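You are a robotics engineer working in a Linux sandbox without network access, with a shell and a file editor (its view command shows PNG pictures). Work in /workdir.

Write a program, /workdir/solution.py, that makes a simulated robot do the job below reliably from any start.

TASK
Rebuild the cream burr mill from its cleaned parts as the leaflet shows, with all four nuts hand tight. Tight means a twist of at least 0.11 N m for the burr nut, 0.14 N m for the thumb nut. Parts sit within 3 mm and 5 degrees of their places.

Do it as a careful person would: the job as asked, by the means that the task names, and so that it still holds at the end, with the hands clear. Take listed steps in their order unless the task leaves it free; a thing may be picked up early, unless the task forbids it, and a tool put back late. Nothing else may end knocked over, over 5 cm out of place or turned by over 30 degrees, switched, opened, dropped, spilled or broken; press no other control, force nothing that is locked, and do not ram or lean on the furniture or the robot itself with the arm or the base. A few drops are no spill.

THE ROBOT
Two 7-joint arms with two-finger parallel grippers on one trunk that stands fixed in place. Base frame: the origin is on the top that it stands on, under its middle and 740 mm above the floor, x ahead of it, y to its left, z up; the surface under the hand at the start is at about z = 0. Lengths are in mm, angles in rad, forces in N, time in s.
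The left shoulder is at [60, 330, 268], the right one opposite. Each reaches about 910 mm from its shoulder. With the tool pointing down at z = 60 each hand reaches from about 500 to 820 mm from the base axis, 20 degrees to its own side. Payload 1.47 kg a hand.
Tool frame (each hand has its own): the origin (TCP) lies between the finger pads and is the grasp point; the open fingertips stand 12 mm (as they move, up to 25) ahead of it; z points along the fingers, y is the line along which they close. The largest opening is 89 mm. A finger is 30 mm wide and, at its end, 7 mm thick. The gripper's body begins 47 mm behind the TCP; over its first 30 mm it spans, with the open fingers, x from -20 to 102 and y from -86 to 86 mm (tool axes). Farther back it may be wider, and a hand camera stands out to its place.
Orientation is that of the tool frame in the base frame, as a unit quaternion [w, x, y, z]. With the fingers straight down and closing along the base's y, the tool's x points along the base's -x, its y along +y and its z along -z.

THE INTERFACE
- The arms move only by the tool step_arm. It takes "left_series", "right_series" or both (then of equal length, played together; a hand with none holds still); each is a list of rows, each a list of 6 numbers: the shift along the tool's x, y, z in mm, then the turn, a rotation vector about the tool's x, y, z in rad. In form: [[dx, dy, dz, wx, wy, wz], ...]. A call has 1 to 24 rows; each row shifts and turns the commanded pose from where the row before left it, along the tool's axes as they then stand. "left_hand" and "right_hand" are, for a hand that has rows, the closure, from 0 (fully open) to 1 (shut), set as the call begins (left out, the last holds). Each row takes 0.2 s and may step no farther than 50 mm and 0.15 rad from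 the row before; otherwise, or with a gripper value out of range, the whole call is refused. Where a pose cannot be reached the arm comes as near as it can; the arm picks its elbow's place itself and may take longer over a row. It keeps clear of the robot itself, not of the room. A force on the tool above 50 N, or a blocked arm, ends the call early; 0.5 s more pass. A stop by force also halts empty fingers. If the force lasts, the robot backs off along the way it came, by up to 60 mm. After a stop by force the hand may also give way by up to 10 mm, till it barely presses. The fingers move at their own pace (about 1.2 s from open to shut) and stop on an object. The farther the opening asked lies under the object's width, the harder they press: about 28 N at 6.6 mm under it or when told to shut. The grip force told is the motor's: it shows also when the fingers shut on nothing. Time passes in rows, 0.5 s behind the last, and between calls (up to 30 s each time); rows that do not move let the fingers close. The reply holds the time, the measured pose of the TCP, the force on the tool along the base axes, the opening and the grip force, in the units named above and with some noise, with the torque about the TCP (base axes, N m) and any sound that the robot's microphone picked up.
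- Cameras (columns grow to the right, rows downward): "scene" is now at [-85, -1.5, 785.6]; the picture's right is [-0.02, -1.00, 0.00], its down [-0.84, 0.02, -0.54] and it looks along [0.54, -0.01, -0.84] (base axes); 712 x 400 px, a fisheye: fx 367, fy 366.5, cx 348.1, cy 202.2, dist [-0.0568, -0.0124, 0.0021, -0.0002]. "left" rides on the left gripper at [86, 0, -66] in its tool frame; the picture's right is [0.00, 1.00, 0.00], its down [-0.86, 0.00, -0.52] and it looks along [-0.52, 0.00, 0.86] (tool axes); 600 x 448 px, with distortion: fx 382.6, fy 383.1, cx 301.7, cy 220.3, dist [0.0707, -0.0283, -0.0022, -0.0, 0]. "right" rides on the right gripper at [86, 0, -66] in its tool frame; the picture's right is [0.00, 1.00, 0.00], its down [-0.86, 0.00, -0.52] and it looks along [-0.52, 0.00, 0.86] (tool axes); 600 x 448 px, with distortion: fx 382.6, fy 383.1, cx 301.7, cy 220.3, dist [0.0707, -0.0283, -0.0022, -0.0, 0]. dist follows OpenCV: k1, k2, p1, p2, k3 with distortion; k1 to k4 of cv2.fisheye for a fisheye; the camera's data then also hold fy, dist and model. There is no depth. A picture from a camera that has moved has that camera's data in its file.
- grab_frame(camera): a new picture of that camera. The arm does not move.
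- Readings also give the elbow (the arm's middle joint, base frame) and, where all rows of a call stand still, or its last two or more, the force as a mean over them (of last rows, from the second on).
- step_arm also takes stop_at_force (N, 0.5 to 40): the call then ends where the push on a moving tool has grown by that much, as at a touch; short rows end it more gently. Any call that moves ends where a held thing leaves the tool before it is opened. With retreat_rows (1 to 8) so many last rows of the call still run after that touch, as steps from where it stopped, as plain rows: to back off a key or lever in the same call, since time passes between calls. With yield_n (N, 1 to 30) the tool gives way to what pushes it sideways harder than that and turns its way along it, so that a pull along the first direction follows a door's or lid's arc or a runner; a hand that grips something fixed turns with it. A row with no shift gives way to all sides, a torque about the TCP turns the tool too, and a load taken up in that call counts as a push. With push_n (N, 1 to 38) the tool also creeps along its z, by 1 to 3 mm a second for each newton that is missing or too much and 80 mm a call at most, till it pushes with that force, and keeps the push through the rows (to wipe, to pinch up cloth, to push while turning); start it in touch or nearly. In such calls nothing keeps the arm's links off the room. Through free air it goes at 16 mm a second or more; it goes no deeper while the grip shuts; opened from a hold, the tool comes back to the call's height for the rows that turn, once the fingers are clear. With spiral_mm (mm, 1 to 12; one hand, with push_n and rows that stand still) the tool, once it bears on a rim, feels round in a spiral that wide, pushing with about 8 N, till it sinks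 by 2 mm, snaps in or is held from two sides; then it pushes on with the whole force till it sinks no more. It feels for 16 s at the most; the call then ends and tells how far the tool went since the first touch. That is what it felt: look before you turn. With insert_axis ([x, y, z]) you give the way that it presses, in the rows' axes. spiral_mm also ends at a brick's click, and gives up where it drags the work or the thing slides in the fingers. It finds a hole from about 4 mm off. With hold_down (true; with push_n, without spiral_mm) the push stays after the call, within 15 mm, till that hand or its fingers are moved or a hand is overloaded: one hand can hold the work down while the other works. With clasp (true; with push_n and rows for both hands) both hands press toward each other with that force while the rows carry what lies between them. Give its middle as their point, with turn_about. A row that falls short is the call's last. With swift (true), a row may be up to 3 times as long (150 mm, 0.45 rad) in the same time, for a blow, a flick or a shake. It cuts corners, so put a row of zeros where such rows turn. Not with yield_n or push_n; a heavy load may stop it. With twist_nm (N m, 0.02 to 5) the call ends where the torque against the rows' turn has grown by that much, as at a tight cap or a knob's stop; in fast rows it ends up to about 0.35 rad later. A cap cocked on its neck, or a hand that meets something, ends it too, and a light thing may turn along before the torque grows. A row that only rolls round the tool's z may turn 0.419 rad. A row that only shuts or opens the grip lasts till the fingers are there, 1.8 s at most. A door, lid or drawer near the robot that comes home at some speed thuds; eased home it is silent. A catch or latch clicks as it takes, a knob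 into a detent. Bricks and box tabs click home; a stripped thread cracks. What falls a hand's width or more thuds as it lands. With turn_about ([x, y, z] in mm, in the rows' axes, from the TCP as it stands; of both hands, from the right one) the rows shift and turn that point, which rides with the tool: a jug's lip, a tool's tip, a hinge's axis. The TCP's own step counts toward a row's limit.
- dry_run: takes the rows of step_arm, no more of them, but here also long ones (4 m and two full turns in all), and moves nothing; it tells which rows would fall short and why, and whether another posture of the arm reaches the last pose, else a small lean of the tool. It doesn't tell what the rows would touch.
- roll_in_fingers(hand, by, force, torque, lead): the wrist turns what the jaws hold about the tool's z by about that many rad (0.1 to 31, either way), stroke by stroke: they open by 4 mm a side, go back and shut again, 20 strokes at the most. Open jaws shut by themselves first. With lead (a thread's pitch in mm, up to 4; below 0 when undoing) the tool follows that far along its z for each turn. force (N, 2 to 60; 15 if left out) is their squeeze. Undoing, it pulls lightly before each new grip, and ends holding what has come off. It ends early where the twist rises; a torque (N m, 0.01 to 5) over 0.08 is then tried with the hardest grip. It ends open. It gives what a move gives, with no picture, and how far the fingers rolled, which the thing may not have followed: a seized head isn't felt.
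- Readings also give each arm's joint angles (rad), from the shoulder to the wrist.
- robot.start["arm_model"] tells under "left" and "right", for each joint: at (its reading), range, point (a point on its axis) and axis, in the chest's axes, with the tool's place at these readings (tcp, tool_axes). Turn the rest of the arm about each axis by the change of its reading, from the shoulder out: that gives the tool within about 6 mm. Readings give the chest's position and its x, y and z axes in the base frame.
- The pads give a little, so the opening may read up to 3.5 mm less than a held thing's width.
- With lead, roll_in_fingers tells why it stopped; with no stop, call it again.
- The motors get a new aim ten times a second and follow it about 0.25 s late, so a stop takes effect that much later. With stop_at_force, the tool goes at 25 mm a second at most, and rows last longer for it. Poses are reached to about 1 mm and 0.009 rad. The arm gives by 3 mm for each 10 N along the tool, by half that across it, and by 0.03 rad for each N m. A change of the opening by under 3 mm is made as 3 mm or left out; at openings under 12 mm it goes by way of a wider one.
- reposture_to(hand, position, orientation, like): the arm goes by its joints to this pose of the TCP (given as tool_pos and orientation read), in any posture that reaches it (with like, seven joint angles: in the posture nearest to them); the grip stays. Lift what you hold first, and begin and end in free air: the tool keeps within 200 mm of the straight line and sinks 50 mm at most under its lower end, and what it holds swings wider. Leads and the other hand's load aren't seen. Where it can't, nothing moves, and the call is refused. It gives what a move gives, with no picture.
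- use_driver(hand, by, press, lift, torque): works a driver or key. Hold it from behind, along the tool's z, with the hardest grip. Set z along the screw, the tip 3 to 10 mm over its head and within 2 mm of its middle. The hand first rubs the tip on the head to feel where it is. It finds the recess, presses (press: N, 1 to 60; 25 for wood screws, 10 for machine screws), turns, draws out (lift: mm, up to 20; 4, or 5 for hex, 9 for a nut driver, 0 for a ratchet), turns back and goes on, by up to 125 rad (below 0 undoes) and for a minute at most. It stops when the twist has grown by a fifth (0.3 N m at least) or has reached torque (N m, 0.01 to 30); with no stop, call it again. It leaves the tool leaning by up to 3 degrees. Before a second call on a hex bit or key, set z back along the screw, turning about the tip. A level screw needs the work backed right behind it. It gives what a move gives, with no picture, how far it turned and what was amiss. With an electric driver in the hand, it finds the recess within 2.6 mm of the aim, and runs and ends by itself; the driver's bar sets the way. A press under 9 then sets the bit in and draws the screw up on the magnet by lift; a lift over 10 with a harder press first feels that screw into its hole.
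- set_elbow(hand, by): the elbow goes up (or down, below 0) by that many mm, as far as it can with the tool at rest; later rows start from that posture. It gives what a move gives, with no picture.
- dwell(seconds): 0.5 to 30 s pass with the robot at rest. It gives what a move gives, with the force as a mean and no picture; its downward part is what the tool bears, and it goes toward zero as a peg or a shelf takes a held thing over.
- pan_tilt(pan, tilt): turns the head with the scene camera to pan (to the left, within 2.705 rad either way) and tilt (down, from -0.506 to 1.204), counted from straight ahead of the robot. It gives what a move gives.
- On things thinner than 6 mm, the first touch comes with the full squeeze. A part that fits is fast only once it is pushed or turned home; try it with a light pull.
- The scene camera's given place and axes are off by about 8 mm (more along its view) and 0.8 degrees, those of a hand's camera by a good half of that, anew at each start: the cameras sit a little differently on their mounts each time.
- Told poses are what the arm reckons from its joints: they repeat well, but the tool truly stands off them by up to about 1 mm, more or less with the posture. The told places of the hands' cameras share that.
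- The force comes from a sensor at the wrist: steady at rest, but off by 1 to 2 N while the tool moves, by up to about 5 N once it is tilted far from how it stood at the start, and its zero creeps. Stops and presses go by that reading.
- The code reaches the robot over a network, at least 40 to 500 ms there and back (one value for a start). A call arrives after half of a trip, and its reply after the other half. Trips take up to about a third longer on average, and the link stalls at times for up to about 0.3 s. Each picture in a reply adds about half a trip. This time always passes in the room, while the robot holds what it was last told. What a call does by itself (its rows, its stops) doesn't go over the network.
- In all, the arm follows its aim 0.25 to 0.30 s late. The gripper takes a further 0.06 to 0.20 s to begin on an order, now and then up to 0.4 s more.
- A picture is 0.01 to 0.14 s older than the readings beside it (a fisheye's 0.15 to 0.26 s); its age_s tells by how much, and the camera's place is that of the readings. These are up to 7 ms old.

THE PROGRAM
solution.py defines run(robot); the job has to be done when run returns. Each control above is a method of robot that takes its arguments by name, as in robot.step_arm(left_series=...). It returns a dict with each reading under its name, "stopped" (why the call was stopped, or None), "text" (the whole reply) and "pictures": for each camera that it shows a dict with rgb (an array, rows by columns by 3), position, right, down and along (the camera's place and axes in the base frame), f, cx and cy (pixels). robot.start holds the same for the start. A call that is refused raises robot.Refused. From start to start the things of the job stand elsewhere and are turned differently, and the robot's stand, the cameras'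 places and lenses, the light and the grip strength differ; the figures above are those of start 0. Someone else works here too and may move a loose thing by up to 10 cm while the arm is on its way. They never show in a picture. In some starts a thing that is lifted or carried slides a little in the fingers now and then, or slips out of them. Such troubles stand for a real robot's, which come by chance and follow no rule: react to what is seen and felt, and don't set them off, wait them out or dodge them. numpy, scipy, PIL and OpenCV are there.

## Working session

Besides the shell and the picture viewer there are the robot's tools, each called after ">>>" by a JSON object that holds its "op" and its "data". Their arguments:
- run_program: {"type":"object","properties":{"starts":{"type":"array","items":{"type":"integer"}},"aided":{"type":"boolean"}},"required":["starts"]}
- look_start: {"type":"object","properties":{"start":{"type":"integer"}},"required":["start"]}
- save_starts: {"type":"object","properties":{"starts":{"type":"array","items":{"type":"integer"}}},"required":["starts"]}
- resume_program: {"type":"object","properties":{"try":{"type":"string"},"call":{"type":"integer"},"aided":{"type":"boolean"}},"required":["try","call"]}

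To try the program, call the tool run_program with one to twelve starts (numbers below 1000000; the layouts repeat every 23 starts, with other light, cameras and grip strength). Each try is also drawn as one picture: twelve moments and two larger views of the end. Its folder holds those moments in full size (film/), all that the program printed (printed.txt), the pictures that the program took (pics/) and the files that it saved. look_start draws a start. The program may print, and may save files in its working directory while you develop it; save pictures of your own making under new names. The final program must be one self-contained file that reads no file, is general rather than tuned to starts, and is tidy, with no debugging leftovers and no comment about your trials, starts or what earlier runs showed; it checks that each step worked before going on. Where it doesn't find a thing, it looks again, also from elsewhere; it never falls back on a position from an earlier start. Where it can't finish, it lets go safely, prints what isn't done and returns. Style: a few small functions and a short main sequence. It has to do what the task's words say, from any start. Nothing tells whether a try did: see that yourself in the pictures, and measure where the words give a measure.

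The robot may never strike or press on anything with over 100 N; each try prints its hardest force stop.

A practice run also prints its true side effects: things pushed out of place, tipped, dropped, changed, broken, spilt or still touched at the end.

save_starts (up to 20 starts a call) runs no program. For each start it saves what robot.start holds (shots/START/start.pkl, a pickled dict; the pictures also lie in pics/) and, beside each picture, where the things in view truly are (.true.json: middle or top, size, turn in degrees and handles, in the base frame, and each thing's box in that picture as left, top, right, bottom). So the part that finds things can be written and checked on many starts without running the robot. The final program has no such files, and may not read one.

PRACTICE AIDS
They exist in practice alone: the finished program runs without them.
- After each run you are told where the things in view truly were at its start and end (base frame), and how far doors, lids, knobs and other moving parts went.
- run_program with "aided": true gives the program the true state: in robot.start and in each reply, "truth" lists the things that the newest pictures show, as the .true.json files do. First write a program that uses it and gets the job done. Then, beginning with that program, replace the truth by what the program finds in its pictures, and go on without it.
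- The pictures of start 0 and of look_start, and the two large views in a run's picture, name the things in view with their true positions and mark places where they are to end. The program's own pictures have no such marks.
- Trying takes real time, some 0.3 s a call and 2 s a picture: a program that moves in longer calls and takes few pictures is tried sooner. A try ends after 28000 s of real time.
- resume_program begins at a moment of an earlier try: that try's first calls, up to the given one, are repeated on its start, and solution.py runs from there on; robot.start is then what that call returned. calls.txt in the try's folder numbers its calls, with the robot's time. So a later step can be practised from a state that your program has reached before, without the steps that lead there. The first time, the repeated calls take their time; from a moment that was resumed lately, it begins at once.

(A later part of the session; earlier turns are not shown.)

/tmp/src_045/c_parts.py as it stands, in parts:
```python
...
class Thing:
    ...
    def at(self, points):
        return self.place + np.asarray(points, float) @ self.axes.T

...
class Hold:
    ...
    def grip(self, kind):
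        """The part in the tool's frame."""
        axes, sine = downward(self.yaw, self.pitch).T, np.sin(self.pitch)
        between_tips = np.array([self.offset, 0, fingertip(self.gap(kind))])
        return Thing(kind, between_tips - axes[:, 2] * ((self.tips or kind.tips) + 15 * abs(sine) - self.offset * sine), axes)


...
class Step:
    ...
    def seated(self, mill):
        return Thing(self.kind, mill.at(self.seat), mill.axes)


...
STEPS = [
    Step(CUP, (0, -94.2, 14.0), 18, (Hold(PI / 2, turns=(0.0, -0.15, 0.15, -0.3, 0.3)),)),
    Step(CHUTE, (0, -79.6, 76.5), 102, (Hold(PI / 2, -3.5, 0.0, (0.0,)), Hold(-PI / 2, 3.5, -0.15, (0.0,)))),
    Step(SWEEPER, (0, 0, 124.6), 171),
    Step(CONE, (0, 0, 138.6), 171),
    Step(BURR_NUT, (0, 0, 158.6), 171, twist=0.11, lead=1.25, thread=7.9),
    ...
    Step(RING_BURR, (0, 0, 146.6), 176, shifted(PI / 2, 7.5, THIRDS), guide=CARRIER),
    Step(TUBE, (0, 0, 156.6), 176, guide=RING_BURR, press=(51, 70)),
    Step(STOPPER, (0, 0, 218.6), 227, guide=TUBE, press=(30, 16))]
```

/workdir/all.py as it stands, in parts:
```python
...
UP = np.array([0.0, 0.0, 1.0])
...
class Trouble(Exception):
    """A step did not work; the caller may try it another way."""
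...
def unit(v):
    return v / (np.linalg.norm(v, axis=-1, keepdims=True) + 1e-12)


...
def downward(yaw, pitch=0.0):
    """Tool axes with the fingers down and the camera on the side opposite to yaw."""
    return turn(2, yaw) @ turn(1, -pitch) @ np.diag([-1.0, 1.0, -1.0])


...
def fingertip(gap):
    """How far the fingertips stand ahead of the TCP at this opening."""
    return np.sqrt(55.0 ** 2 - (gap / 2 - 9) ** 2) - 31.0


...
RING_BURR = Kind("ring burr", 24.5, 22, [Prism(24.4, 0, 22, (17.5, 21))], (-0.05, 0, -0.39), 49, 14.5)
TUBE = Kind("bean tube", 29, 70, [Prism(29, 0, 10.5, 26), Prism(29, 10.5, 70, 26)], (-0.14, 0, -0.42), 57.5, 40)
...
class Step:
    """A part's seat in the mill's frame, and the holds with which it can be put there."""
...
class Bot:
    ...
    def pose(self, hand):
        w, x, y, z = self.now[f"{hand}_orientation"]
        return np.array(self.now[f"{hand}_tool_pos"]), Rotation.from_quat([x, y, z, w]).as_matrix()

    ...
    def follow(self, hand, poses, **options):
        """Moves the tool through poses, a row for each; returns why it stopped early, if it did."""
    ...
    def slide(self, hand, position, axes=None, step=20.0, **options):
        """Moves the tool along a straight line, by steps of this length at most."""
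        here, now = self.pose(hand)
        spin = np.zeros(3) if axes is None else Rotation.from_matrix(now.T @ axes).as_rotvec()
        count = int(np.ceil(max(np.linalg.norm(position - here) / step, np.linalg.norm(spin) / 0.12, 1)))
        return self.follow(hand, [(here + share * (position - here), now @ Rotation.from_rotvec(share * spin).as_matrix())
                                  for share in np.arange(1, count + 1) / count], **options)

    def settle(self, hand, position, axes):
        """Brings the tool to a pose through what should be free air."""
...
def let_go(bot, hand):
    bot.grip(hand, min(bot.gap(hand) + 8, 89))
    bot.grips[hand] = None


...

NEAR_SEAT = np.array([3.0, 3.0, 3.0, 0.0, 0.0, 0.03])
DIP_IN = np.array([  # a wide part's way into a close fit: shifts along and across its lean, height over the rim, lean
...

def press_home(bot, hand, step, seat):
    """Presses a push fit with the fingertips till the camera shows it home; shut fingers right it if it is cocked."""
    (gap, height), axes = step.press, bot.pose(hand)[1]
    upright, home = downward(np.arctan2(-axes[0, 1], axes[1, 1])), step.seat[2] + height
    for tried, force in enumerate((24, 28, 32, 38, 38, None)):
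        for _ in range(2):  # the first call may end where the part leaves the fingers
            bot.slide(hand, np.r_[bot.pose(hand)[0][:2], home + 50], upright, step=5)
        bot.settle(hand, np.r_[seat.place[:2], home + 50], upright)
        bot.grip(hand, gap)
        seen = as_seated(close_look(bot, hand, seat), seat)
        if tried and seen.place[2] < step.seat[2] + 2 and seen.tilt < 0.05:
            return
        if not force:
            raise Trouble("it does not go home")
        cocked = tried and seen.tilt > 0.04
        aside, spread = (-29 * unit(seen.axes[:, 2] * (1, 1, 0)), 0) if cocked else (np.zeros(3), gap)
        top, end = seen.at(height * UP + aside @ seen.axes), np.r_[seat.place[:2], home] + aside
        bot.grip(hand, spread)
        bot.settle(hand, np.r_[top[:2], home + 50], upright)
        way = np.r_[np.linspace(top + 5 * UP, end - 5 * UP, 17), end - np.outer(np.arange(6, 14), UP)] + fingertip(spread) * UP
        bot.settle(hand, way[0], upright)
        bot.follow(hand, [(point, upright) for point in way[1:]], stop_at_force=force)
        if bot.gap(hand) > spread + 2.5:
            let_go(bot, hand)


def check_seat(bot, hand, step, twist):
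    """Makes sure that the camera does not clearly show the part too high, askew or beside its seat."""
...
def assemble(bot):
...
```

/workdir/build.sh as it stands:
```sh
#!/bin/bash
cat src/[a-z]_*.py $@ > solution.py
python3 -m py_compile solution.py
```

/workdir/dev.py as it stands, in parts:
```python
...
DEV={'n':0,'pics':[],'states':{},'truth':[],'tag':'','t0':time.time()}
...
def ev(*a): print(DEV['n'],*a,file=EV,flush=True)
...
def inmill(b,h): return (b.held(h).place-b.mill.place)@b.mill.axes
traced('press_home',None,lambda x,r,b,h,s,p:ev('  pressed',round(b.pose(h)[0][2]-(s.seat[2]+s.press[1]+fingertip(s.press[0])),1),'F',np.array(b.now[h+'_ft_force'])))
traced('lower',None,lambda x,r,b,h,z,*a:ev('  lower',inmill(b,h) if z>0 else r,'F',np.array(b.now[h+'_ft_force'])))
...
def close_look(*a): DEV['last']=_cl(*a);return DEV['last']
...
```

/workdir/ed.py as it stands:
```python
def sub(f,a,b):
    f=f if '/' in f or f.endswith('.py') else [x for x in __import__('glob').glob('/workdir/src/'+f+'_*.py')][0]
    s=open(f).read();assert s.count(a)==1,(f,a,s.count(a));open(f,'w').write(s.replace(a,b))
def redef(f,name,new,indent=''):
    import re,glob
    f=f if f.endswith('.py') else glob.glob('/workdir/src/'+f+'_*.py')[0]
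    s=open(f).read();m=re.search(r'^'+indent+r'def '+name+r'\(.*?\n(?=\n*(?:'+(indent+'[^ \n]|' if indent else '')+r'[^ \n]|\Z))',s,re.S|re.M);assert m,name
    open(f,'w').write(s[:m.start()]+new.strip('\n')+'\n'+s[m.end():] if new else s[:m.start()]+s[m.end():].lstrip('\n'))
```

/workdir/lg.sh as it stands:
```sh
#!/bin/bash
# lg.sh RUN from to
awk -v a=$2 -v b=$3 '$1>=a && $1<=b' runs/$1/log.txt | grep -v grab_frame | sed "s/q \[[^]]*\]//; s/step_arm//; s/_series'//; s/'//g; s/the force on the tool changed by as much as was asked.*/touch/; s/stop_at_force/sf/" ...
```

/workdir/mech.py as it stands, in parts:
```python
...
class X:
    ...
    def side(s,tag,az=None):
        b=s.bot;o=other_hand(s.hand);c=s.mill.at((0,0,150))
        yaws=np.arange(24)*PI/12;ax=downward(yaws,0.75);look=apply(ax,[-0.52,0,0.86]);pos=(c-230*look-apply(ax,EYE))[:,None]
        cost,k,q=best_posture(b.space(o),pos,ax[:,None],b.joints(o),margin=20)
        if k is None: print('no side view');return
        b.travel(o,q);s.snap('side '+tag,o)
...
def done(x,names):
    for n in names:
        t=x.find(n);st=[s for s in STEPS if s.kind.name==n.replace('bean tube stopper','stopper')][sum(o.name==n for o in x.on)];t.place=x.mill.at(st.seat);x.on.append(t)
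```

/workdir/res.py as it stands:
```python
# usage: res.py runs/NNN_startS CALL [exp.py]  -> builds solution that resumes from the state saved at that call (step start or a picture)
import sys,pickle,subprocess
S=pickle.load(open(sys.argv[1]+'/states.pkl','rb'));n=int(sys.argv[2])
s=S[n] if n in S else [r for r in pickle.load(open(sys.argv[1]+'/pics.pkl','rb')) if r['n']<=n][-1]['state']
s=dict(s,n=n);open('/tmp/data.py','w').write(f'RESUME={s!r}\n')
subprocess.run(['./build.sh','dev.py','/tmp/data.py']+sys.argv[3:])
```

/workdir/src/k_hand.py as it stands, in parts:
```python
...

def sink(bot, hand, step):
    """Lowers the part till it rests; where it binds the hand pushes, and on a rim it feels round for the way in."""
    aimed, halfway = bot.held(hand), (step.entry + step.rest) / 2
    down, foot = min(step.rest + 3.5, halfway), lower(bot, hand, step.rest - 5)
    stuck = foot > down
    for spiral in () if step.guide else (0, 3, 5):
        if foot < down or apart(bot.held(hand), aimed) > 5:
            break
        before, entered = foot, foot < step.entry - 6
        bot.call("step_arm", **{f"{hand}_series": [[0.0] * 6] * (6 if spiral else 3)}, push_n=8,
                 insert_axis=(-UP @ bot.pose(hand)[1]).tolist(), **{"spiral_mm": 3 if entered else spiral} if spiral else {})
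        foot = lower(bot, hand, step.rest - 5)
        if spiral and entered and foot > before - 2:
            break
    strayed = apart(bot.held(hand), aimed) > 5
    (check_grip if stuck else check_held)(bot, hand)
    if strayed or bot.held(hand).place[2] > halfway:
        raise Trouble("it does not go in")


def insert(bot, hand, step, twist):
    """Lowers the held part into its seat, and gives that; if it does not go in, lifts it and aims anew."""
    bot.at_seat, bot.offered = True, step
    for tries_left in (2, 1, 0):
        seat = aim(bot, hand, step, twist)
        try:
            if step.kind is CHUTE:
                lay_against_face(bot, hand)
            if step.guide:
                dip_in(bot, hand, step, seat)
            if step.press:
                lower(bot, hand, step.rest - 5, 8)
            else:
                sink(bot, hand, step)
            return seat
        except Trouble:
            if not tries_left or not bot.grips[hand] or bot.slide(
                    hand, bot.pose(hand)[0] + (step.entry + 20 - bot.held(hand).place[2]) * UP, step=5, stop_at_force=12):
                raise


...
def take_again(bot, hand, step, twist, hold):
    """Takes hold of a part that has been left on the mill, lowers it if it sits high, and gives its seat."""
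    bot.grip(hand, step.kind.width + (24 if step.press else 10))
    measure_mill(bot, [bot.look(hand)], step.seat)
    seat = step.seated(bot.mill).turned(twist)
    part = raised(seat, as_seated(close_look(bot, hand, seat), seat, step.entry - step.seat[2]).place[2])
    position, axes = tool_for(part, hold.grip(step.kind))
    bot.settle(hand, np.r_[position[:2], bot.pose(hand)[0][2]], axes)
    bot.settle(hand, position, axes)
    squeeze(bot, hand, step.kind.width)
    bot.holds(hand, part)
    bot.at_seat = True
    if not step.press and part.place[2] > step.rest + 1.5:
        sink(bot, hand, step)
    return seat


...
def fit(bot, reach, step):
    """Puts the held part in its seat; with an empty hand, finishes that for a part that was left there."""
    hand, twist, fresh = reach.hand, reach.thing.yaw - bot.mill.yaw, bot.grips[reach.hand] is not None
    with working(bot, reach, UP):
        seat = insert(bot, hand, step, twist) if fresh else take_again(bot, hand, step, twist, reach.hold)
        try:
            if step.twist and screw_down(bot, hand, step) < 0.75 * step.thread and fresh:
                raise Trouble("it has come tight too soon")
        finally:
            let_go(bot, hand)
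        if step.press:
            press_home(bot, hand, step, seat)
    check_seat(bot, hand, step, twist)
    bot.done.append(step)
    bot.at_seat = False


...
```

```bash
cd /workdir; sed -n 228,268p src/c_parts.py; cat > ed21.py <<'E'
from ed import *
redef('k','press_home','''def press_home(bot, hand, step, seat):
    """Presses a push fit till the camera shows it home; if it is cocked, the shut fingers press its high side."""
    (gap, clear, height), axes = step.press, bot.pose(hand)[1]
    upright, home = downward(np.arctan2(-axes[0, 1], axes[1, 1])), np.r_[seat.place[:2], step.seat[2] + height]
    above = step.seat[2] + step.kind.height + 45
    for tried, force in enumerate((24, 28, 32, 38, 38, None)):
        for _ in range(2):  # the first call may end where the part leaves the fingers
            bot.slide(hand, np.r_[bot.pose(hand)[0][:2], above], upright, step=5)
        bot.settle(hand, np.r_[home[:2], above], upright)
        bot.grip(hand, 55)
        seen = as_seated(close_look(bot, hand, seat), seat)
        if tried and seen.place[2] < step.seat[2] + 2 and seen.tilt < 0.05:
            return
        if not force:
            raise Trouble("it does not go home")
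        cocked = tried % 2 == 1 and seen.tilt > 0.04
        aside = -29 * unit(seen.axes[:, 2] * (1, 1, 0)) if cocked else np.zeros(3)
        top, end = seen.at(height * UP) + aside, home + aside
        way = np.r_[np.linspace(top + (14 if cocked else 4) * UP, end - 5 * UP, 17), end - np.outer(np.arange(6, 14), UP)]
        way += fingertip(gap) * UP
        bot.grip(hand, 0 if cocked else clear)
        bot.settle(hand, np.r_[way[0, :2], above], upright)
        bot.slide(hand, way[0], upright, step=3, stop_at_force=6)
        bot.grip(hand, 0 if cocked else gap)
        bot.follow(hand, [(point, upright) for point in way[1:]], stop_at_force=force)
        bot.grip(hand, 0 if cocked else clear)
''')
sub('c','press=(51, 70))','press=(27, 17, 63))')
sub('c','press=(30, 16))','press=(30, 30, 16))')
E
python3 ed21.py; sed -i 's/s.press\[1\]+fingertip/s.press[2]+fingertip/' dev.py; cat > exp.py <<'E'

OFF=np.array([2.5,2.0,0])
def resumed(bot):
    global as_seated
    hand='left';step=STEPS[13];seat=step.seated(bot.mill);bot.at_seat=True;bot.offered=step
    let_go(bot,hand)
    real=as_seated;count=[0]
    def as_seated(p,t,*a):
        r=real(p,t,*a);count[0]+=1
        return replace(r,place=r.place+OFF) if count[0]==1 else r
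    seat.place+=0.5*OFF
    press_home(bot,hand,step,seat)
    ev('TRUE',[(t['name'],t['foot_top_z'],t['tilt']) for t in DEV['truth'] if 'tube' in t['name']])
E
python3 res.py runs/045_start22 1031 exp.py
```

```text
    """The two holds that close across a direction, with the fingers shifted along it."""
    return Hold(yaw, offset, 0.0, turns), Hold(yaw + PI, -offset, 0.0, turns)


@dataclass(frozen=True, eq=False)
class Step:
    """A part's seat in the mill's frame, and the holds with which it can be put there."""
    kind: Kind
    seat: tuple
    entry: float  # the height of its foot where it meets what guides it
    holds: tuple = (Hold(),)
    twist: float = 0.0  # that a nut needs to be tight, in N m
    lead: float = 0.0  # of a nut's thread
    thread: float = 0.0  # how far a nut has to be screwed down
    guide: Kind = None  # for a wide, close fit: the part that it slides into or over
    press: tuple = ()  # for a push fit: the fingers' gap to press it home, and the height over its foot where they bear

    @property
    def rest(self):
        """The height of its foot where it sinks no more without being turned."""
        return self.seat[2] + self.thread

    def seated(self, mill):
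        return Thing(self.kind, mill.at(self.seat), mill.axes)


THIRDS = (0.0, 2 * PI / 3, -2 * PI / 3)
STEPS = [
    Step(CUP, (0, -94.2, 14.0), 18, (Hold(PI / 2, turns=(0.0, -0.15, 0.15, -0.3, 0.3)),)),
    Step(CHUTE, (0, -79.6, 76.5), 102, (Hold(PI / 2, -3.5, 0.0, (0.0,)), Hold(-PI / 2, 3.5, -0.15, (0.0,)))),
    Step(SWEEPER, (0, 0, 124.6), 171),
    Step(CONE, (0, 0, 138.6), 171),
    Step(BURR_NUT, (0, 0, 158.6), 171, twist=0.11, lead=1.25, thread=7.9),
    *(Step(SPACER, (*stud, 124.6), 158, shifted(angle, 5.5, (0.0, -0.25, 0.25))) for stud, angle in zip(STUDS, STUD_ANGLES)),
    Step(CARRIER, (0, 0, 140.6), 158, shifted(PI / 2, 3.0, THIRDS)),
    *(Step(THUMB_NUT, (*stud, 146.6), 158, twist=0.14, lead=0.8, thread=3.0) for stud in STUDS),
    Step(RING_BURR, (0, 0, 146.6), 176, shifted(PI / 2, 7.5, THIRDS), guide=CARRIER),
    Step(TUBE, (0, 0, 156.6), 176, guide=RING_BURR, press=(51, 70)),
    Step(STOPPER, (0, 0, 218.6), 227, guide=TUBE, press=(30, 16))]
```

>>> {"op": "resume_program", "data": {"try": "045_start22", "call": 1031, "aided": true}}

```text
start 22: the program ran to its end; ended at 1940 s after 18 calls; force stops 0; side effects: none; picture: runs/050_start22/film.png
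truly, at the start (base frame, mm): burr mill middle [187.0, -201.0, 86.0], turned 90.0 degrees; dosing cup middle [278.0, 230.0, 26.0], turned 83.0 degrees; chute middle [183.0, 124.0, 17.0], turned -14.0 degrees; sweeper wheel middle [363.0, -92.0, 7.0], turned 64.0 degrees; cone burr middle [474.0, 34.0, 10.0], turned -64.0 degrees; burr carrier middle [182.0, -48.0, 8.0], turned -132.0 degrees; ring burr middle [340.0, -196.0, 11.0], turned 140.0 degrees; spacer middle [379.0, -407.0, 8.0], turned -113.0 degrees; bean tube middle [439.0, 458.0, 35.0], turned 38.0 degrees; bean tube stopper middle [540.0, 147.0, 15.0], turned -54.0 degrees; burr nut middle [365.0, 7.0, 9.0], turned 85.0 degrees; thumb nut middle [410.0, -288.0, 13.0], turned -106.0 degrees; thumb nut middle [351.0, -334.0, 13.0], turned -140.0 degrees; leaflet middle [616.0, -366.0, 133.0], turned -91.0 degrees
truly, at the end (base frame, mm): burr mill middle [187.0, -201.0, 86.0], turned 90.0 degrees; dosing cup middle [248.0, -200.0, 40.0], turned 12.0 degrees; chute middle [234.0, -201.0, 92.0], turned 90.0 degrees; burr carrier middle [144.0, -201.0, 149.0], turned 90.0 degrees; ring burr middle [154.0, -201.0, 157.0], turned -175.0 degrees; spacer middle [176.0, -163.0, 133.0], turned 37.0 degrees; spacer middle [176.0, -239.0, 133.0], turned -37.0 degrees; spacer middle [110.0, -201.0, 133.0], turned 173.0 degrees; bean tube middle [154.0, -201.0, 192.0], turned -63.0 degrees; bean tube stopper middle [540.0, 147.0, 15.0], turned -54.0 degrees; burr nut middle [154.0, -201.0, 168.0], turned 93.0 degrees; thumb nut middle [176.0, -239.0, 158.0], turned -127.0 degrees; thumb nut middle [110.0, -201.0, 158.0], turned 34.0 degrees; thumb nut middle [176.0, -163.0, 158.0], turned -10.0 degrees
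```

```bash
cd /workdir && cut -c1-160 runs/050_start22/ev.txt;  W=170 ./lg.sh 050_start22 1038 1075; tail -12 q62.out
```

```text
1037    seen [-0.5 -1.5  7. ] t0 e(0.1,0.1,0.6) 0.49/1.00
1049    seen [ 0.  -0.3  0.8] t1 e(0.6,1.2,0.4) 0.38/1.00
1049   pressed 27.8 F [-0.4  0.2 -0.5]
1049 TRUE [('bean tube', [157.0, 227.0], 0)]
1049 TRUTH [('burr mill', [0.0, 171.0], 0), ('dosing cup', [14.0, 66.0], 0), ('chute', [74.0, 110.0], 2), ('burr carrier', [141.0, 157.0], 0), ('ring burr', [14
1049 END real=73 cpu=3 rss=146
1038 1920.1  {left: (1, [0.0, 0.0, 0.0, 0.0, 0.0, 0.0]), left_hand: 0.8089887640449438} [  0.7  -0.8 271.3] F [-0.2  0.3 -0.2] Tz -0.01 gap 17.1 0.0  
1039 1921.2  {left: (1, [2.03, 1.33, -0.29, -0.0, -0.01, 0.0]), sf: 6} [  2.3  -2.8 271.8] F [-0.6  0.2 -0.1] Tz -0.02 gap 17.1 0.1  
1040 1923.4  {left: (6, [-0.33, 0.36, 17.37, 0.0, 0.0, -0.0]), sf: 6} [  1.   -3.1 254.3] F [-0.1 -0.1  0. ] Tz -0.02 gap 17.1 0.1  
1041 1924.6  {left: (1, [0.0, 0.0, 0.0, 0.0, 0.0, 0.0]), left_hand: 0.696629213483146} [  1.   -2.9 254.5] F [-0.7 -0.4 -0.2] Tz -0.01 gap 27.3 0.1  
1042 1930.3  {left: (24, [-0.81, -1.38, 24.08, 0.0, 0.0, -0.0]), sf: 24} [ -0.8  -1.6 244.7] F [-0.6  4.1 20.5] Tz -0.04 gap 27.3 0.0  
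1043 1931.8  {left: (1, [0.0, 0.0, 0.0, 0.0, 0.0, 0.0]), left_hand: 0.8089887640449438} [  1.   -0.6 230.2] F [-0.3  0.1 -0.4] Tz -0.01 gap 17.1 0.0  
1044 1934.4  {left: (9, [-0.01, -0.17, -41.4, -0.01, 0.0, -0.0])} [  1.6  -0.6 271.7] F [-0.4  0.  -0.6] Tz -0.03 gap 17.7 0.0  
1045 1935.5  {left: (1, [0.0, -0.0, 0.1, 0.0, 0.0, 0.0])} [  1.4  -0.5 271.2] F [-0.2  0.2 -0.5] Tz -0.02 gap 17.1 0.1  
1046 1936.5  {left: (1, [0.04, 0.9, -0.4, 0.0, -0.01, -0.01]), sf: 6} [  0.7  -1.9 272.5] F [-0.2  0.  -0.4] Tz -0.03 gap 17.1 0.0  
1047 1937.6  {left: (1, [-0.06, -0.66, 0.9, 0.0, 0.0, 0.0]), sf: 6} [  1.4  -1.  271.2] F [-0.2  0.1 -0.2] Tz -0.02 gap 17.1 0.1  
1048 1939.5  {left: (1, [0.0, 0.0, 0.0, 0.0, 0.0, 0.0]), left_hand: 0.3820224719101124} [  1.5  -1.  271.2] F [-0.4  0.2 -0.5] Tz -0.02 gap 55.1 0.0  
  1053 press bean t good=False bad=True dz3.3 t5.7 true (156.0, 6)
045_start27
045_start28
045_start29
  840 press stoppe good=True bad=False dz1.3 t2.8 true (219.0, 0)
045_start33
045_start34
045_start37
045_start7
  745 press stoppe good=False bad=True dz5.4 t3.9 true (223.0, 3)
045_start9
  1057 press stoppe good=False bad=True dz6.1 t3.0 true (223.0, 3)
```

```bash
cd /workdir && cat > ed22.py <<'E'
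from ed import *
sub('k','''        top, end = seen.at(height * UP) + aside, home + aside
        way = np.r_[np.linspace(top + (14 if cocked else 4) * UP, end - 5 * UP, 17), end - np.outer(np.arange(6, 14), UP)]
        way += fingertip(gap) * UP
''','''        top, end = seen.at(height * UP) + (14 if cocked else 4) * UP, home - GIVE * force * UP
        way = np.linspace(top, end, 25) + aside + fingertip(gap) * UP
        way[:, :2] = np.linspace(way[0], way[-1], 12)[np.minimum(np.arange(25), 11), :2]
''')
sub('k','(24, 28, 32, 38, 38, None)','(24, 28, 32, 36, 36, None)')
sub('k','NEAR_SEAT = np.array','GIVE = 0.8  # mm for each N by which a pressing hand may lag behind its aim\nNEAR_SEAT = np.array')
sub('c',"press: tuple = ()  # for a push fit: the fingers' gap to press it home, and the height over its foot where they bear","press: tuple = ()  # for a push fit: the fingers' gap to press it and to get clear, and their tips' height over its foot")
sub('c','''    Step(TUBE, (0, 0, 156.6), 176, guide=RING_BURR, press=(27, 17, 63)),''','''    Step(TUBE, (0, 0, 156.6), 176, guide=RING_BURR, press=(27, 17, 63)),  # tips in the bore, shoulders on the rim''')
sub('k','''        top, end = seen.at(height * UP) + (14 if cocked else 4) * UP, home - GIVE * force * UP
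        way = np.linspace(top, end, 25) + aside + fingertip(gap) * UP
        way[:, :2] = np.linspace(way[0], way[-1], 12)[np.minimum(np.arange(25), 11), :2]
''','''        way = np.r_[np.linspace(seen.at(height * UP) + (14 if cocked else 4) * UP, home, 10, endpoint=False),
                    np.linspace(home, home - GIVE * force * UP, 15)] + aside + fingertip(gap) * UP
''')
E
python3 ed22.py; cat > exp.py <<'E'

def resumed(bot):
    global as_seated
    hand='left';step=STEPS[13];seat=step.seated(bot.mill);bot.at_seat=True;bot.offered=step
    let_go(bot,hand)
    press_home(bot,hand,step,seat);bot.done.append(step);bot.at_seat=False
    T=lambda:ev('TRUE',[(t['name'],t['foot_top_z'],t['tilt']) for t in DEV['truth'] if 'tube' in t['name']])
    T()
    real=press_home
    def cock(bot,hand,step,seat):
        axes=bot.pose(hand)[1];upright=downward(np.arctan2(-axes[0, 1], axes[1, 1]))
        for _ in range(2): bot.slide(hand,np.r_[bot.pose(hand)[0][:2],295],upright,step=5)
        p=seat.place[:2]+(upright@np.array([18,22,0]))[:2]
        bot.grip(hand,0);bot.settle(hand,np.r_[p,295],upright)
        bot.slide(hand,np.r_[p,250],upright,step=2,stop_at_force=14)
        real(bot,hand,step,seat)
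    globals()['press_home']=cock
    assemble(bot);T()
E
python3 res.py runs/045_start22 1031 exp.py
```

```text
(no output)
```

>>> {"op": "resume_program", "data": {"try": "045_start22", "call": 1031, "aided": true}}

```text
start 22: the program ran to its end; ended at 2044 s after 77 calls; force stops 0; side effects: none; picture: runs/051_start22/film.png
truly, at the start (base frame, mm): burr mill middle [187.0, -201.0, 86.0], turned 90.0 degrees; dosing cup middle [278.0, 230.0, 26.0], turned 83.0 degrees; chute middle [183.0, 124.0, 17.0], turned -14.0 degrees; sweeper wheel middle [363.0, -92.0, 7.0], turned 64.0 degrees; cone burr middle [474.0, 34.0, 10.0], turned -64.0 degrees; burr carrier middle [182.0, -48.0, 8.0], turned -132.0 degrees; ring burr middle [340.0, -196.0, 11.0], turned 140.0 degrees; spacer middle [379.0, -407.0, 8.0], turned -113.0 degrees; bean tube middle [439.0, 458.0, 35.0], turned 38.0 degrees; bean tube stopper middle [540.0, 147.0, 15.0], turned -54.0 degrees; burr nut middle [365.0, 7.0, 9.0], turned 85.0 degrees; thumb nut middle [410.0, -288.0, 13.0], turned -106.0 degrees; thumb nut middle [351.0, -334.0, 13.0], turned -140.0 degrees; leaflet middle [616.0, -366.0, 133.0], turned -91.0 degrees
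truly, at the end (base frame, mm): burr mill middle [187.0, -201.0, 86.0], turned 90.0 degrees; dosing cup middle [248.0, -200.0, 40.0], turned 12.0 degrees; chute middle [234.0, -201.0, 92.0], turned 90.0 degrees; burr carrier middle [144.0, -201.0, 149.0], turned 90.0 degrees; spacer middle [176.0, -239.0, 133.0], turned -37.0 degrees; spacer middle [110.0, -201.0, 133.0], turned 173.0 degrees; bean tube middle [153.0, -202.0, 192.0], turned -62.0 degrees; bean tube stopper middle [153.0, -203.0, 234.0], turned -114.0 degrees; thumb nut middle [176.0, -239.0, 158.0], turned -127.0 degrees; thumb nut middle [110.0, -201.0, 158.0], turned 34.0 degrees; thumb nut middle [176.0, -163.0, 158.0], turned -10.0 degrees
```

```bash
cd /workdir && cut -c1-160 runs/051_start22/ev.txt;  W=170 ./lg.sh 051_start22 1038 1275 | grep "sf: \(1[45]\|2\|3\)"
```

```text
1037    seen [ 0.3 -0.6  6.8] t0 e(-0.3,0.0,0.4) 0.47/1.00
1049    seen [-0.3 -0.7  1.5] t2 e(0.1,0.9,1.1) TILT2 0.47/1.00
1049   pressed 28.4 F [-0.2  0.  -0.7]
1049 TRUE [('bean tube', [157.0, 229.0], 2)]
1049 STEP 14 stopper t=1938 real=70
1049  take left pitch 0.0 cost 0.2 [539.2 147.1]
1057   spot 0.7 e(-0.2,-0.0,0.0) 0.63/1.00 c0.61
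1059   spot 0.5 e(0.3,-0.0,0.0) 0.60/0.92 c0.55
1062   spot 0.6 e(0.5,-0.6,0.0) 0.59/0.74 c0.52
1064   spot 0.3 e(-0.1,-0.7,0.0) 0.58/0.67 c0.52
1065  took 20.0 21.4 [ 0.  -0.3  0. ]
1075   grip [0. 0. 0.] t1 s0 e(0.2,-0.5,-0.1) 0.55/0.67
1075   mill [ 0.3 -0.   0. ] e(-0.1,0.6,0.0) y0.0 0.70/0.30 seat [ 0.5  0.5 -0.3]
1077   grip [ 0.  0. -0.] t0 s0 e(-0.0,-0.5,-0.3) 0.38/0.67
1077   mill [-0.2 -0.1  0. ] e(-0.2,0.5,0.0) y0.0 0.68/0.30 seat [-1.5 -2.7 -0.2]
1083   grip [0. 0. 0.] t0 s0 e(-0.2,-0.7,0.9) TILT1 0.46/0.67
1084   lower [ -3.7   1.7 219.8] F [-0.1  0.   0.8]
1096    seen [ 1.1 -0.5  0.8] t1 e(0.1,0.3,0.2) TILT2 0.59/1.00
1106    seen [ 1.1 -0.   0.3] t0 e(0.0,-0.3,-0.2) 0.58/1.00
1106   pressed 35.9 F [ 0.   0.3 -0.4]
1108   seat stopp [-0.5 -2.   0.4] t1 0.56/1.00 0.40/1.00 true e(0.8,2.7,-0.4) mill e(0.1,0.7,0.0) y0.0
1108 TRUE [('bean tube', [157.0, 227.0], 0), ('bean tube stopper', [219.0, 249.0], 0)]
1108 TRUTH [('burr mill', [0.0, 171.0], 0), ('dosing cup', [14.0, 66.0], 0), ('chute', [74.0, 110.0], 2), ('burr carrier', [141.0, 157.0], 0), ('spacer', [125.0
1108 END real=227 cpu=8 rss=198
1042 1929.7  {left: (24, [0.16, -0.49, 29.68, 0.0, 0.01, 0.0]), sf: 24} [ -1.7   0.8 245.8] F [ 0.2 -1.1  0.9] Tz -0.03 gap 27.3 0.2  stopped in row 22 (left hand): touch
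1082 1995.3  {left: (20, [-0.41, -0.13, 9.23, -0.0, 0.07, 0.0]), sf: 14} [ -3.1   0.9 266.9] F [1.  1.1 4.1] Tz 0.0 gap 20.0 21.1  
1090 2013.2  {left: (23, [0.17, 0.16, 45.5, 0.01, 0.0, 0.0]), sf: 14} [  1.5 -27.4 260.6] F [0.1 0.6 0.5] Tz -0.02 gap 0.0 22.4  stopped in row 23 (left hand): touch
1100 2033.7  {left: (24, [0.62, -1.2, 23.53, 0.0, 0.0, -0.0]), sf: 24} [ -2.5   1.2 260.6] F [-0.3  0.6  0.4] Tz -0.01 gap 24.9 0.0  stopped in row 21 (left hand): touch
```

```bash
cd /workdir && cat > ed23.py <<'E'
from ed import *
sub('k','''def press_home(bot, hand, step, seat):''','''def press_home(bot, hand, step):''')
sub('k','''    (gap, clear, height), axes = step.press, bot.pose(hand)[1]
    upright, home = downward(np.arctan2(-axes[0, 1], axes[1, 1])), np.r_[seat.place[:2], step.seat[2] + height]
''','''    (gap, clear, height), seat, axes = step.press, step.seated(bot.mill), bot.pose(hand)[1]
    upright, home = downward(np.arctan2(-axes[0, 1], axes[1, 1])), seat.at(height * UP)
''')
sub('k','''seen.place[2] < step.seat[2] + 2 and seen.tilt < 0.05:''','''seen.place[2] < step.seat[2] + 0.9 + 0.4 * tried and seen.tilt < 0.02 + 0.01 * tried:''')
sub('k','''        seat = insert(bot, hand, step, twist) if fresh else take_again(bot, hand, step, twist, reach.hold)
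''','''        if fresh:
            insert(bot, hand, step, twist)
        else:
            take_again(bot, hand, step, twist, reach.hold)
''')
sub('k','press_home(bot, hand, step, seat)','press_home(bot, hand, step)')
sub('k','''"""Lowers the held part into its seat, and gives that; if it does not go in, lifts it and aims anew."""''','''"""Lowers the held part into its seat; if it does not go in, lifts it and aims anew."""''')
sub('k','''                sink(bot, hand, step)
            return seat
''','''                sink(bot, hand, step)
            return
''')
sub('k','''on the mill, lowers it if it sits high, and gives its seat."""''','''on the mill, and lowers it if it sits high."""''')
sub('k','''        sink(bot, hand, step)
    return seat


def press_home''','''        sink(bot, hand, step)


def press_home''')
E
python3 ed23.py; sed -i "s/traced('press_home',None,lambda x,r,b,h,s,p:/traced('press_home',None,lambda x,r,b,h,s:/" dev.py; grep -n "def as_seated" -A110 src/k_hand.py | sed -n 1,100p; ./build.sh dev.py
```

```text
348:def as_seated(picture, part, highest=9.0):
349-    """The part where the picture shows it on the mill: it may sit high or lean, and the carrier may have missed a stud."""
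350-    starts = [raised(part, part.place[2] + rise) for rise in np.arange(0, highest + 1, 3)]
351-    if part.kind is CARRIER:
352-        starts += [best_stance(picture, thing, around(picture.project(thing.middle), 25), (-0.2, 0.0, 0.2)) for thing in starts]
353-    tries = [fitted(thing.moved((0, 0, 0, *lean, 0)), [picture], np.array([1, 1, 2, 0.04, 0.04, 0.03]))
354-             for thing in starts for lean in np.r_[[(0, 0)], 0.05 * CIRCLE[::6, :2], 0.11 * CIRCLE[::3, :2]]]
355-
356-    def likelihood(thing):
357-        sunk = part.place[2] - thing.place[2] + part.kind.radius * np.sin(thing.tilt)
358-        return support(picture, thing)[0] - 0.03 * max(sunk - 1, 0) - 0.3 * thing.tilt
359-
360-    return max(tries, key=likelihood)
361-
362-
363-def take_again(bot, hand, step, twist, hold):
364-    """Takes hold of a part that has been left on the mill, and lowers it if it sits high."""
365-    bot.grip(hand, step.kind.width + (24 if step.press else 10))
366-    measure_mill(bot, [bot.look(hand)], step.seat)
367-    seat = step.seated(bot.mill).turned(twist)
368-    part = raised(seat, as_seated(close_look(bot, hand, seat), seat, step.entry - step.seat[2]).place[2])
369-    position, axes = tool_for(part, hold.grip(step.kind))
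370-    bot.settle(hand, np.r_[position[:2], bot.pose(hand)[0][2]], axes)
371-    bot.settle(hand, position, axes)
372-    squeeze(bot, hand, step.kind.width)
373-    bot.holds(hand, part)
374-    bot.at_seat = True
375-    if not step.press and part.place[2] > step.rest + 1.5:
376-        sink(bot, hand, step)
377-
378-
379-def press_home(bot, hand, step):
380-    """Presses a push fit till the camera shows it home; if it is cocked, the shut fingers press its high side."""
381-    (gap, clear, height), seat, axes = step.press, step.seated(bot.mill), bot.pose(hand)[1]
382-    upright, home = downward(np.arctan2(-axes[0, 1], axes[1, 1])), seat.at(height * UP)
383-    above = step.seat[2] + step.kind.height + 45
384-    for tried, force in enumerate((24, 28, 32, 36, 36, None)):
385-        for _ in range(2):  # the first call may end where the part leaves the fingers
386-            bot.slide(hand, np.r_[bot.pose(hand)[0][:2], above], upright, step=5)
387-        bot.settle(hand, np.r_[home[:2], above], upright)
388-        bot.grip(hand, 55)
389-        seen = as_seated(close_look(bot, hand, seat), seat)
390-        if tried and seen.place[2] < step.seat[2] + 0.9 + 0.4 * tried and seen.tilt < 0.02 + 0.01 * tried:
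391-            return
392-        if not force:
393-            raise Trouble("it does not go home")
394-        cocked = tried % 2 == 1 and seen.tilt > 0.04
395-        aside = -29 * unit(seen.axes[:, 2] * (1, 1, 0)) if cocked else np.zeros(3)
396-        way = np.r_[np.linspace(seen.at(height * UP) + (14 if cocked else 4) * UP, home, 10, endpoint=False),
397-                    np.linspace(home, home - GIVE * force * UP, 15)] + aside + fingertip(gap) * UP
398-        bot.grip(hand, 0 if cocked else clear)
399-        bot.settle(hand, np.r_[way[0, :2], above], upright)
400-        bot.slide(hand, way[0], upright, step=3, stop_at_force=6)
401-        bot.grip(hand, 0 if cocked else gap)
402-        bot.follow(hand, [(point, upright) for point in way[1:]], stop_at_force=force)
403-        bot.grip(hand, 0 if cocked else clear)
404-
405-
406-def check_seat(bot, hand, step, twist):
407-    """Makes sure that the camera does not clearly show the part too high, askew or beside its seat."""
408-    picture = close_look(bot, hand, step.seated(bot.mill))
409-    measure_mill(bot, screened([picture], [step.seated(bot.mill)]), step.seat)
410-    part = step.seated(bot.mill).turned(twist)
411-    seen, right = as_seated(picture, part), fitted(part, [picture], np.array([1, 1, 0.5, 0.01, 0.01, 0.02]))
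412-    if ((seen.middle[2] > part.middle[2] + 3 or seen.tilt > 0.1 or apart(seen, part) > 4)
413-            and support(picture, seen)[0] > max(0.25, 1.4 * support(picture, right)[0] + 0.05)):
414-        raise Trouble("it does not sit right")
415-    return seen, right
416-
417-
418-def fit(bot, reach, step):
419-    """Puts the held part in its seat; with an empty hand, finishes that for a part that was left there."""
420-    hand, twist, fresh = reach.hand, reach.thing.yaw - bot.mill.yaw, bot.grips[reach.hand] is not None
421-    with working(bot, reach, UP):
422-        if fresh:
423-            insert(bot, hand, step, twist)
424-        else:
425-            take_again(bot, hand, step, twist, reach.hold)
426-        try:
427-            if step.twist and screw_down(bot, hand, step) < 0.75 * step.thread and fresh:
428-                raise Trouble("it has come tight too soon")
429-        finally:
430-            let_go(bot, hand)
431-        if step.press:
432-            press_home(bot, hand, step)
433-    check_seat(bot, hand, step, twist)
434-    bot.done.append(step)
435-    bot.at_seat = False
436-
437-
438-# ---------------------------------------------------------------- nuts
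439-
440-def free_sweep(bot, hand, touching, margins):
441-    """How far the tool may roll back and on from where it stands, with the first margin that leaves a good stroke."""
442-    q = bot.joints(hand)[None]
443-    for _ in range(24):
444-        q = np.vstack([rolled(hand, q[:1], -0.1), q, rolled(hand, q[-1:], 0.1)])
445-    clear = bot.space(hand, bot.gap(hand) + 8, touching).clearance(q, hand_low=True)
446-    for margin in margins:
447-        free = (joint_room(q) > 0.04) & (np.abs(q[:, 6]) < 2.9) & (clear > margin)
```

```bash
cd /workdir && W=150 ./lg.sh 051_start22 1073 1078; W=150 ./lg.sh 051_start22 1105 1110; grep -B3 -A3 REFUSED runs/045_start28/ev.txt | cut -c1-200; ./show.sh 045_start28 0 30; grep -n "def seat_reaches" -B3 -A22 src/j_plan.py
```

```text
1073 1979.9 reposture_to {hand: left} [ 34.7 -98.7 309.4] F [-0.3  0.5 -0.7] Tz -0.02 gap 20.0 21.5  
1074 1982.0  {left: (6, [-71.08, -76.88, 11.97, -0.0, 0.0, 0.2])} [ -0.2  -0.1 297.9] F [-0.1  0.2 -0.5] Tz -0.02 gap 20.0 21.5  
1076 1984.5  {left: (2, [1.07, 0.86, 13.9, 0.01, -0.0, -0.01]), sf: 6} [  0.8  -1.  283.7] F [-0.2 -0.1 -0.1] Tz -0.01 gap 20.0 21.4  
1078 1986.8  {left: (2, [-4.23, 0.12, 9.72, -0.0, -0.0, -0.01]), sf: 6} [ -3.5   1.2 274.1] F [-0.3  0.4 -0.2] Tz -0.01 gap 20.0 21.4  
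1105 2040.9  {left: (1, [0.0, 0.0, 0.0, 0.0, 0.0, 0.0]), left_hand: 0.3820224719101124} [ -2.5   1.5 294.2] F [ 0.   0.3 -0.4] Tz -0.03 gap 55.1 0.0  
1107 2043.1  {left: (1, [-0.01, -0.0, -3.39, 0.0, 0.0, 0.0]), sf: 10} [ -2.4   1.5 297.1] F [-0.3  0.  -0.2] Tz -0.02 gap 55.1 0.2  
191   spot 0.7 e(0.6,-0.7,0.0) 0.53/0.78 c0.31
192  took 54.1 22.6 [-0.5  0.2 -0.2]
199 ! step_arm right hand out of reach, approached as far as the arm can: row 4 (row 4: the arm would meet the other arm; short by 15.0 mm and 0.052 rad)
199 REFUSED reposture_to was refused: it found no way there; nothing moved
200 ! step_arm right hand out of reach, approached as far as the arm can: row 1 (row 1: the arm would meet the other arm; short by 14.0 mm and 0.052 rad)
201   grip [0. 0. 0.] t0 s0 e(0.4,-0.4,0.5) 0.45/0.78
201   mill [-1.2 -0.7  0. ] e(-0.5,-1.3,0.0) y-0.6 0.47/0.54 seat [0. 0. 0.]
== 045_start28 step 0
180 STEP 0 dosing cup t=387 real=451
180  take right pitch 0.0 cost 0.2 [119.3  89.5]
199 ! step_arm right hand out of reach, approached as far as the arm can: row 4 (row 4: the arm would meet the other arm
199 REFUSED reposture_to was refused: it found no way there; nothing moved
200 ! step_arm right hand out of reach, approached as far as the arm can: row 1 (row 1: the arm would meet the other arm
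201   grip [0. 0. 0.] t0 s0 e(0.4,-0.4,0.5) 0.45/0.78
201   mill [-1.2 -0.7  0. ] e(-0.5,-1.3,0.0) y-0.6 0.47/0.54 seat [0. 0. 0.]
202 ! step_arm right hand out of reach, approached as far as the arm can: row 1 (row 1: the arm would meet the other arm
203 ! step_arm right hand out of reach, approached as far as the arm can: row 1 (row 1: the arm would meet the other arm
203   x fit the hand does not get there
203   x carry_out the hand does not get there
213   lower 0.40598368059624335 F [-0.5 -0.2  0.6]
215 STEP 0 dosing cup t=457 real=511
215  take right pitch 0.0 cost 0.3 [490. 230.]
223   exam dosing cup -> dosing cup 1.3 e(0.1,0.3,0.0) 0.47/1.00
242   grip [ 0.  0. -0.] t0 s0 e(-0.6,-0.8,-0.0) 0.58/0.78
242   mill [ 0.  -0.4  0. ] e(-0.6,-1.8,0.0) y-0.3 0.49/0.50 seat [0. 0. 0.]
246   grip [ 0.  0. -0.] t0 s0 e(0.1,-0.7,-0.5) 0.49/0.78
246   mill [-0.2  0.5  0. ] e(-0.7,-1.2,0.0) y-0.6 0.39/0.50 seat [0. 0. 0.]
248   lower [ -0.  -94.5  13.6] F [-0.3  0.1  0.2]
251   seat dosin [-0.8  0.4  1.7] t2 0.62/1.00 0.56/1.00 true e(-0.5,-2.2,-0.0) mill e(-1.5,-1.9,0.0) y-0.1
105-    return required(reaches)[0]
106-
107-
108:def seat_reaches(bot, step):
109-    return cheapest(lambda margin: [reach_seat(bot, hand, hold, step, margin) for hand in HANDS for hold in step.holds])
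110-
111-
112-def table_reaches(bot, part, holds):
113-    return cheapest(lambda margin: [reach_table(bot, hand, hold, part, margin) for hand in HANDS for hold in holds])
114-
115-
116-def plan(bot, part, step):
117-    """How to take the part, and where to: its seat, or a spot on the table if no hand can take it straight there."""
118-    seats = seat_reaches(bot, step)
119-    for margin in MARGINS if seats else ():
120-        direct = [(reach_table(bot, seat.hand, seat.hold, part, margin), seat) for seat in seats]
121-        if any(take.hand for take, _ in direct):
122-            return min(direct, key=lambda pair: pair[0].cost + pair[1].cost)
123-        takes = ranked(reach_table(bot, hand, hold, part, margin) for hand in HANDS for hold in leaning_holds(part.kind))
124-        if way := relay(bot, takes, seats[0].hold, seats[0].hand):
125-            return way
126-    bot.shunned = {hand: [] for hand in HANDS}
127-    raise Trouble("no hand gets at it")
128-
129-
130-MILL_HOLDS = [hold for angle in STUD_ANGLES for hold in shifted(angle, 5.0, (0.0,))]  # by its ring, between the studs
```

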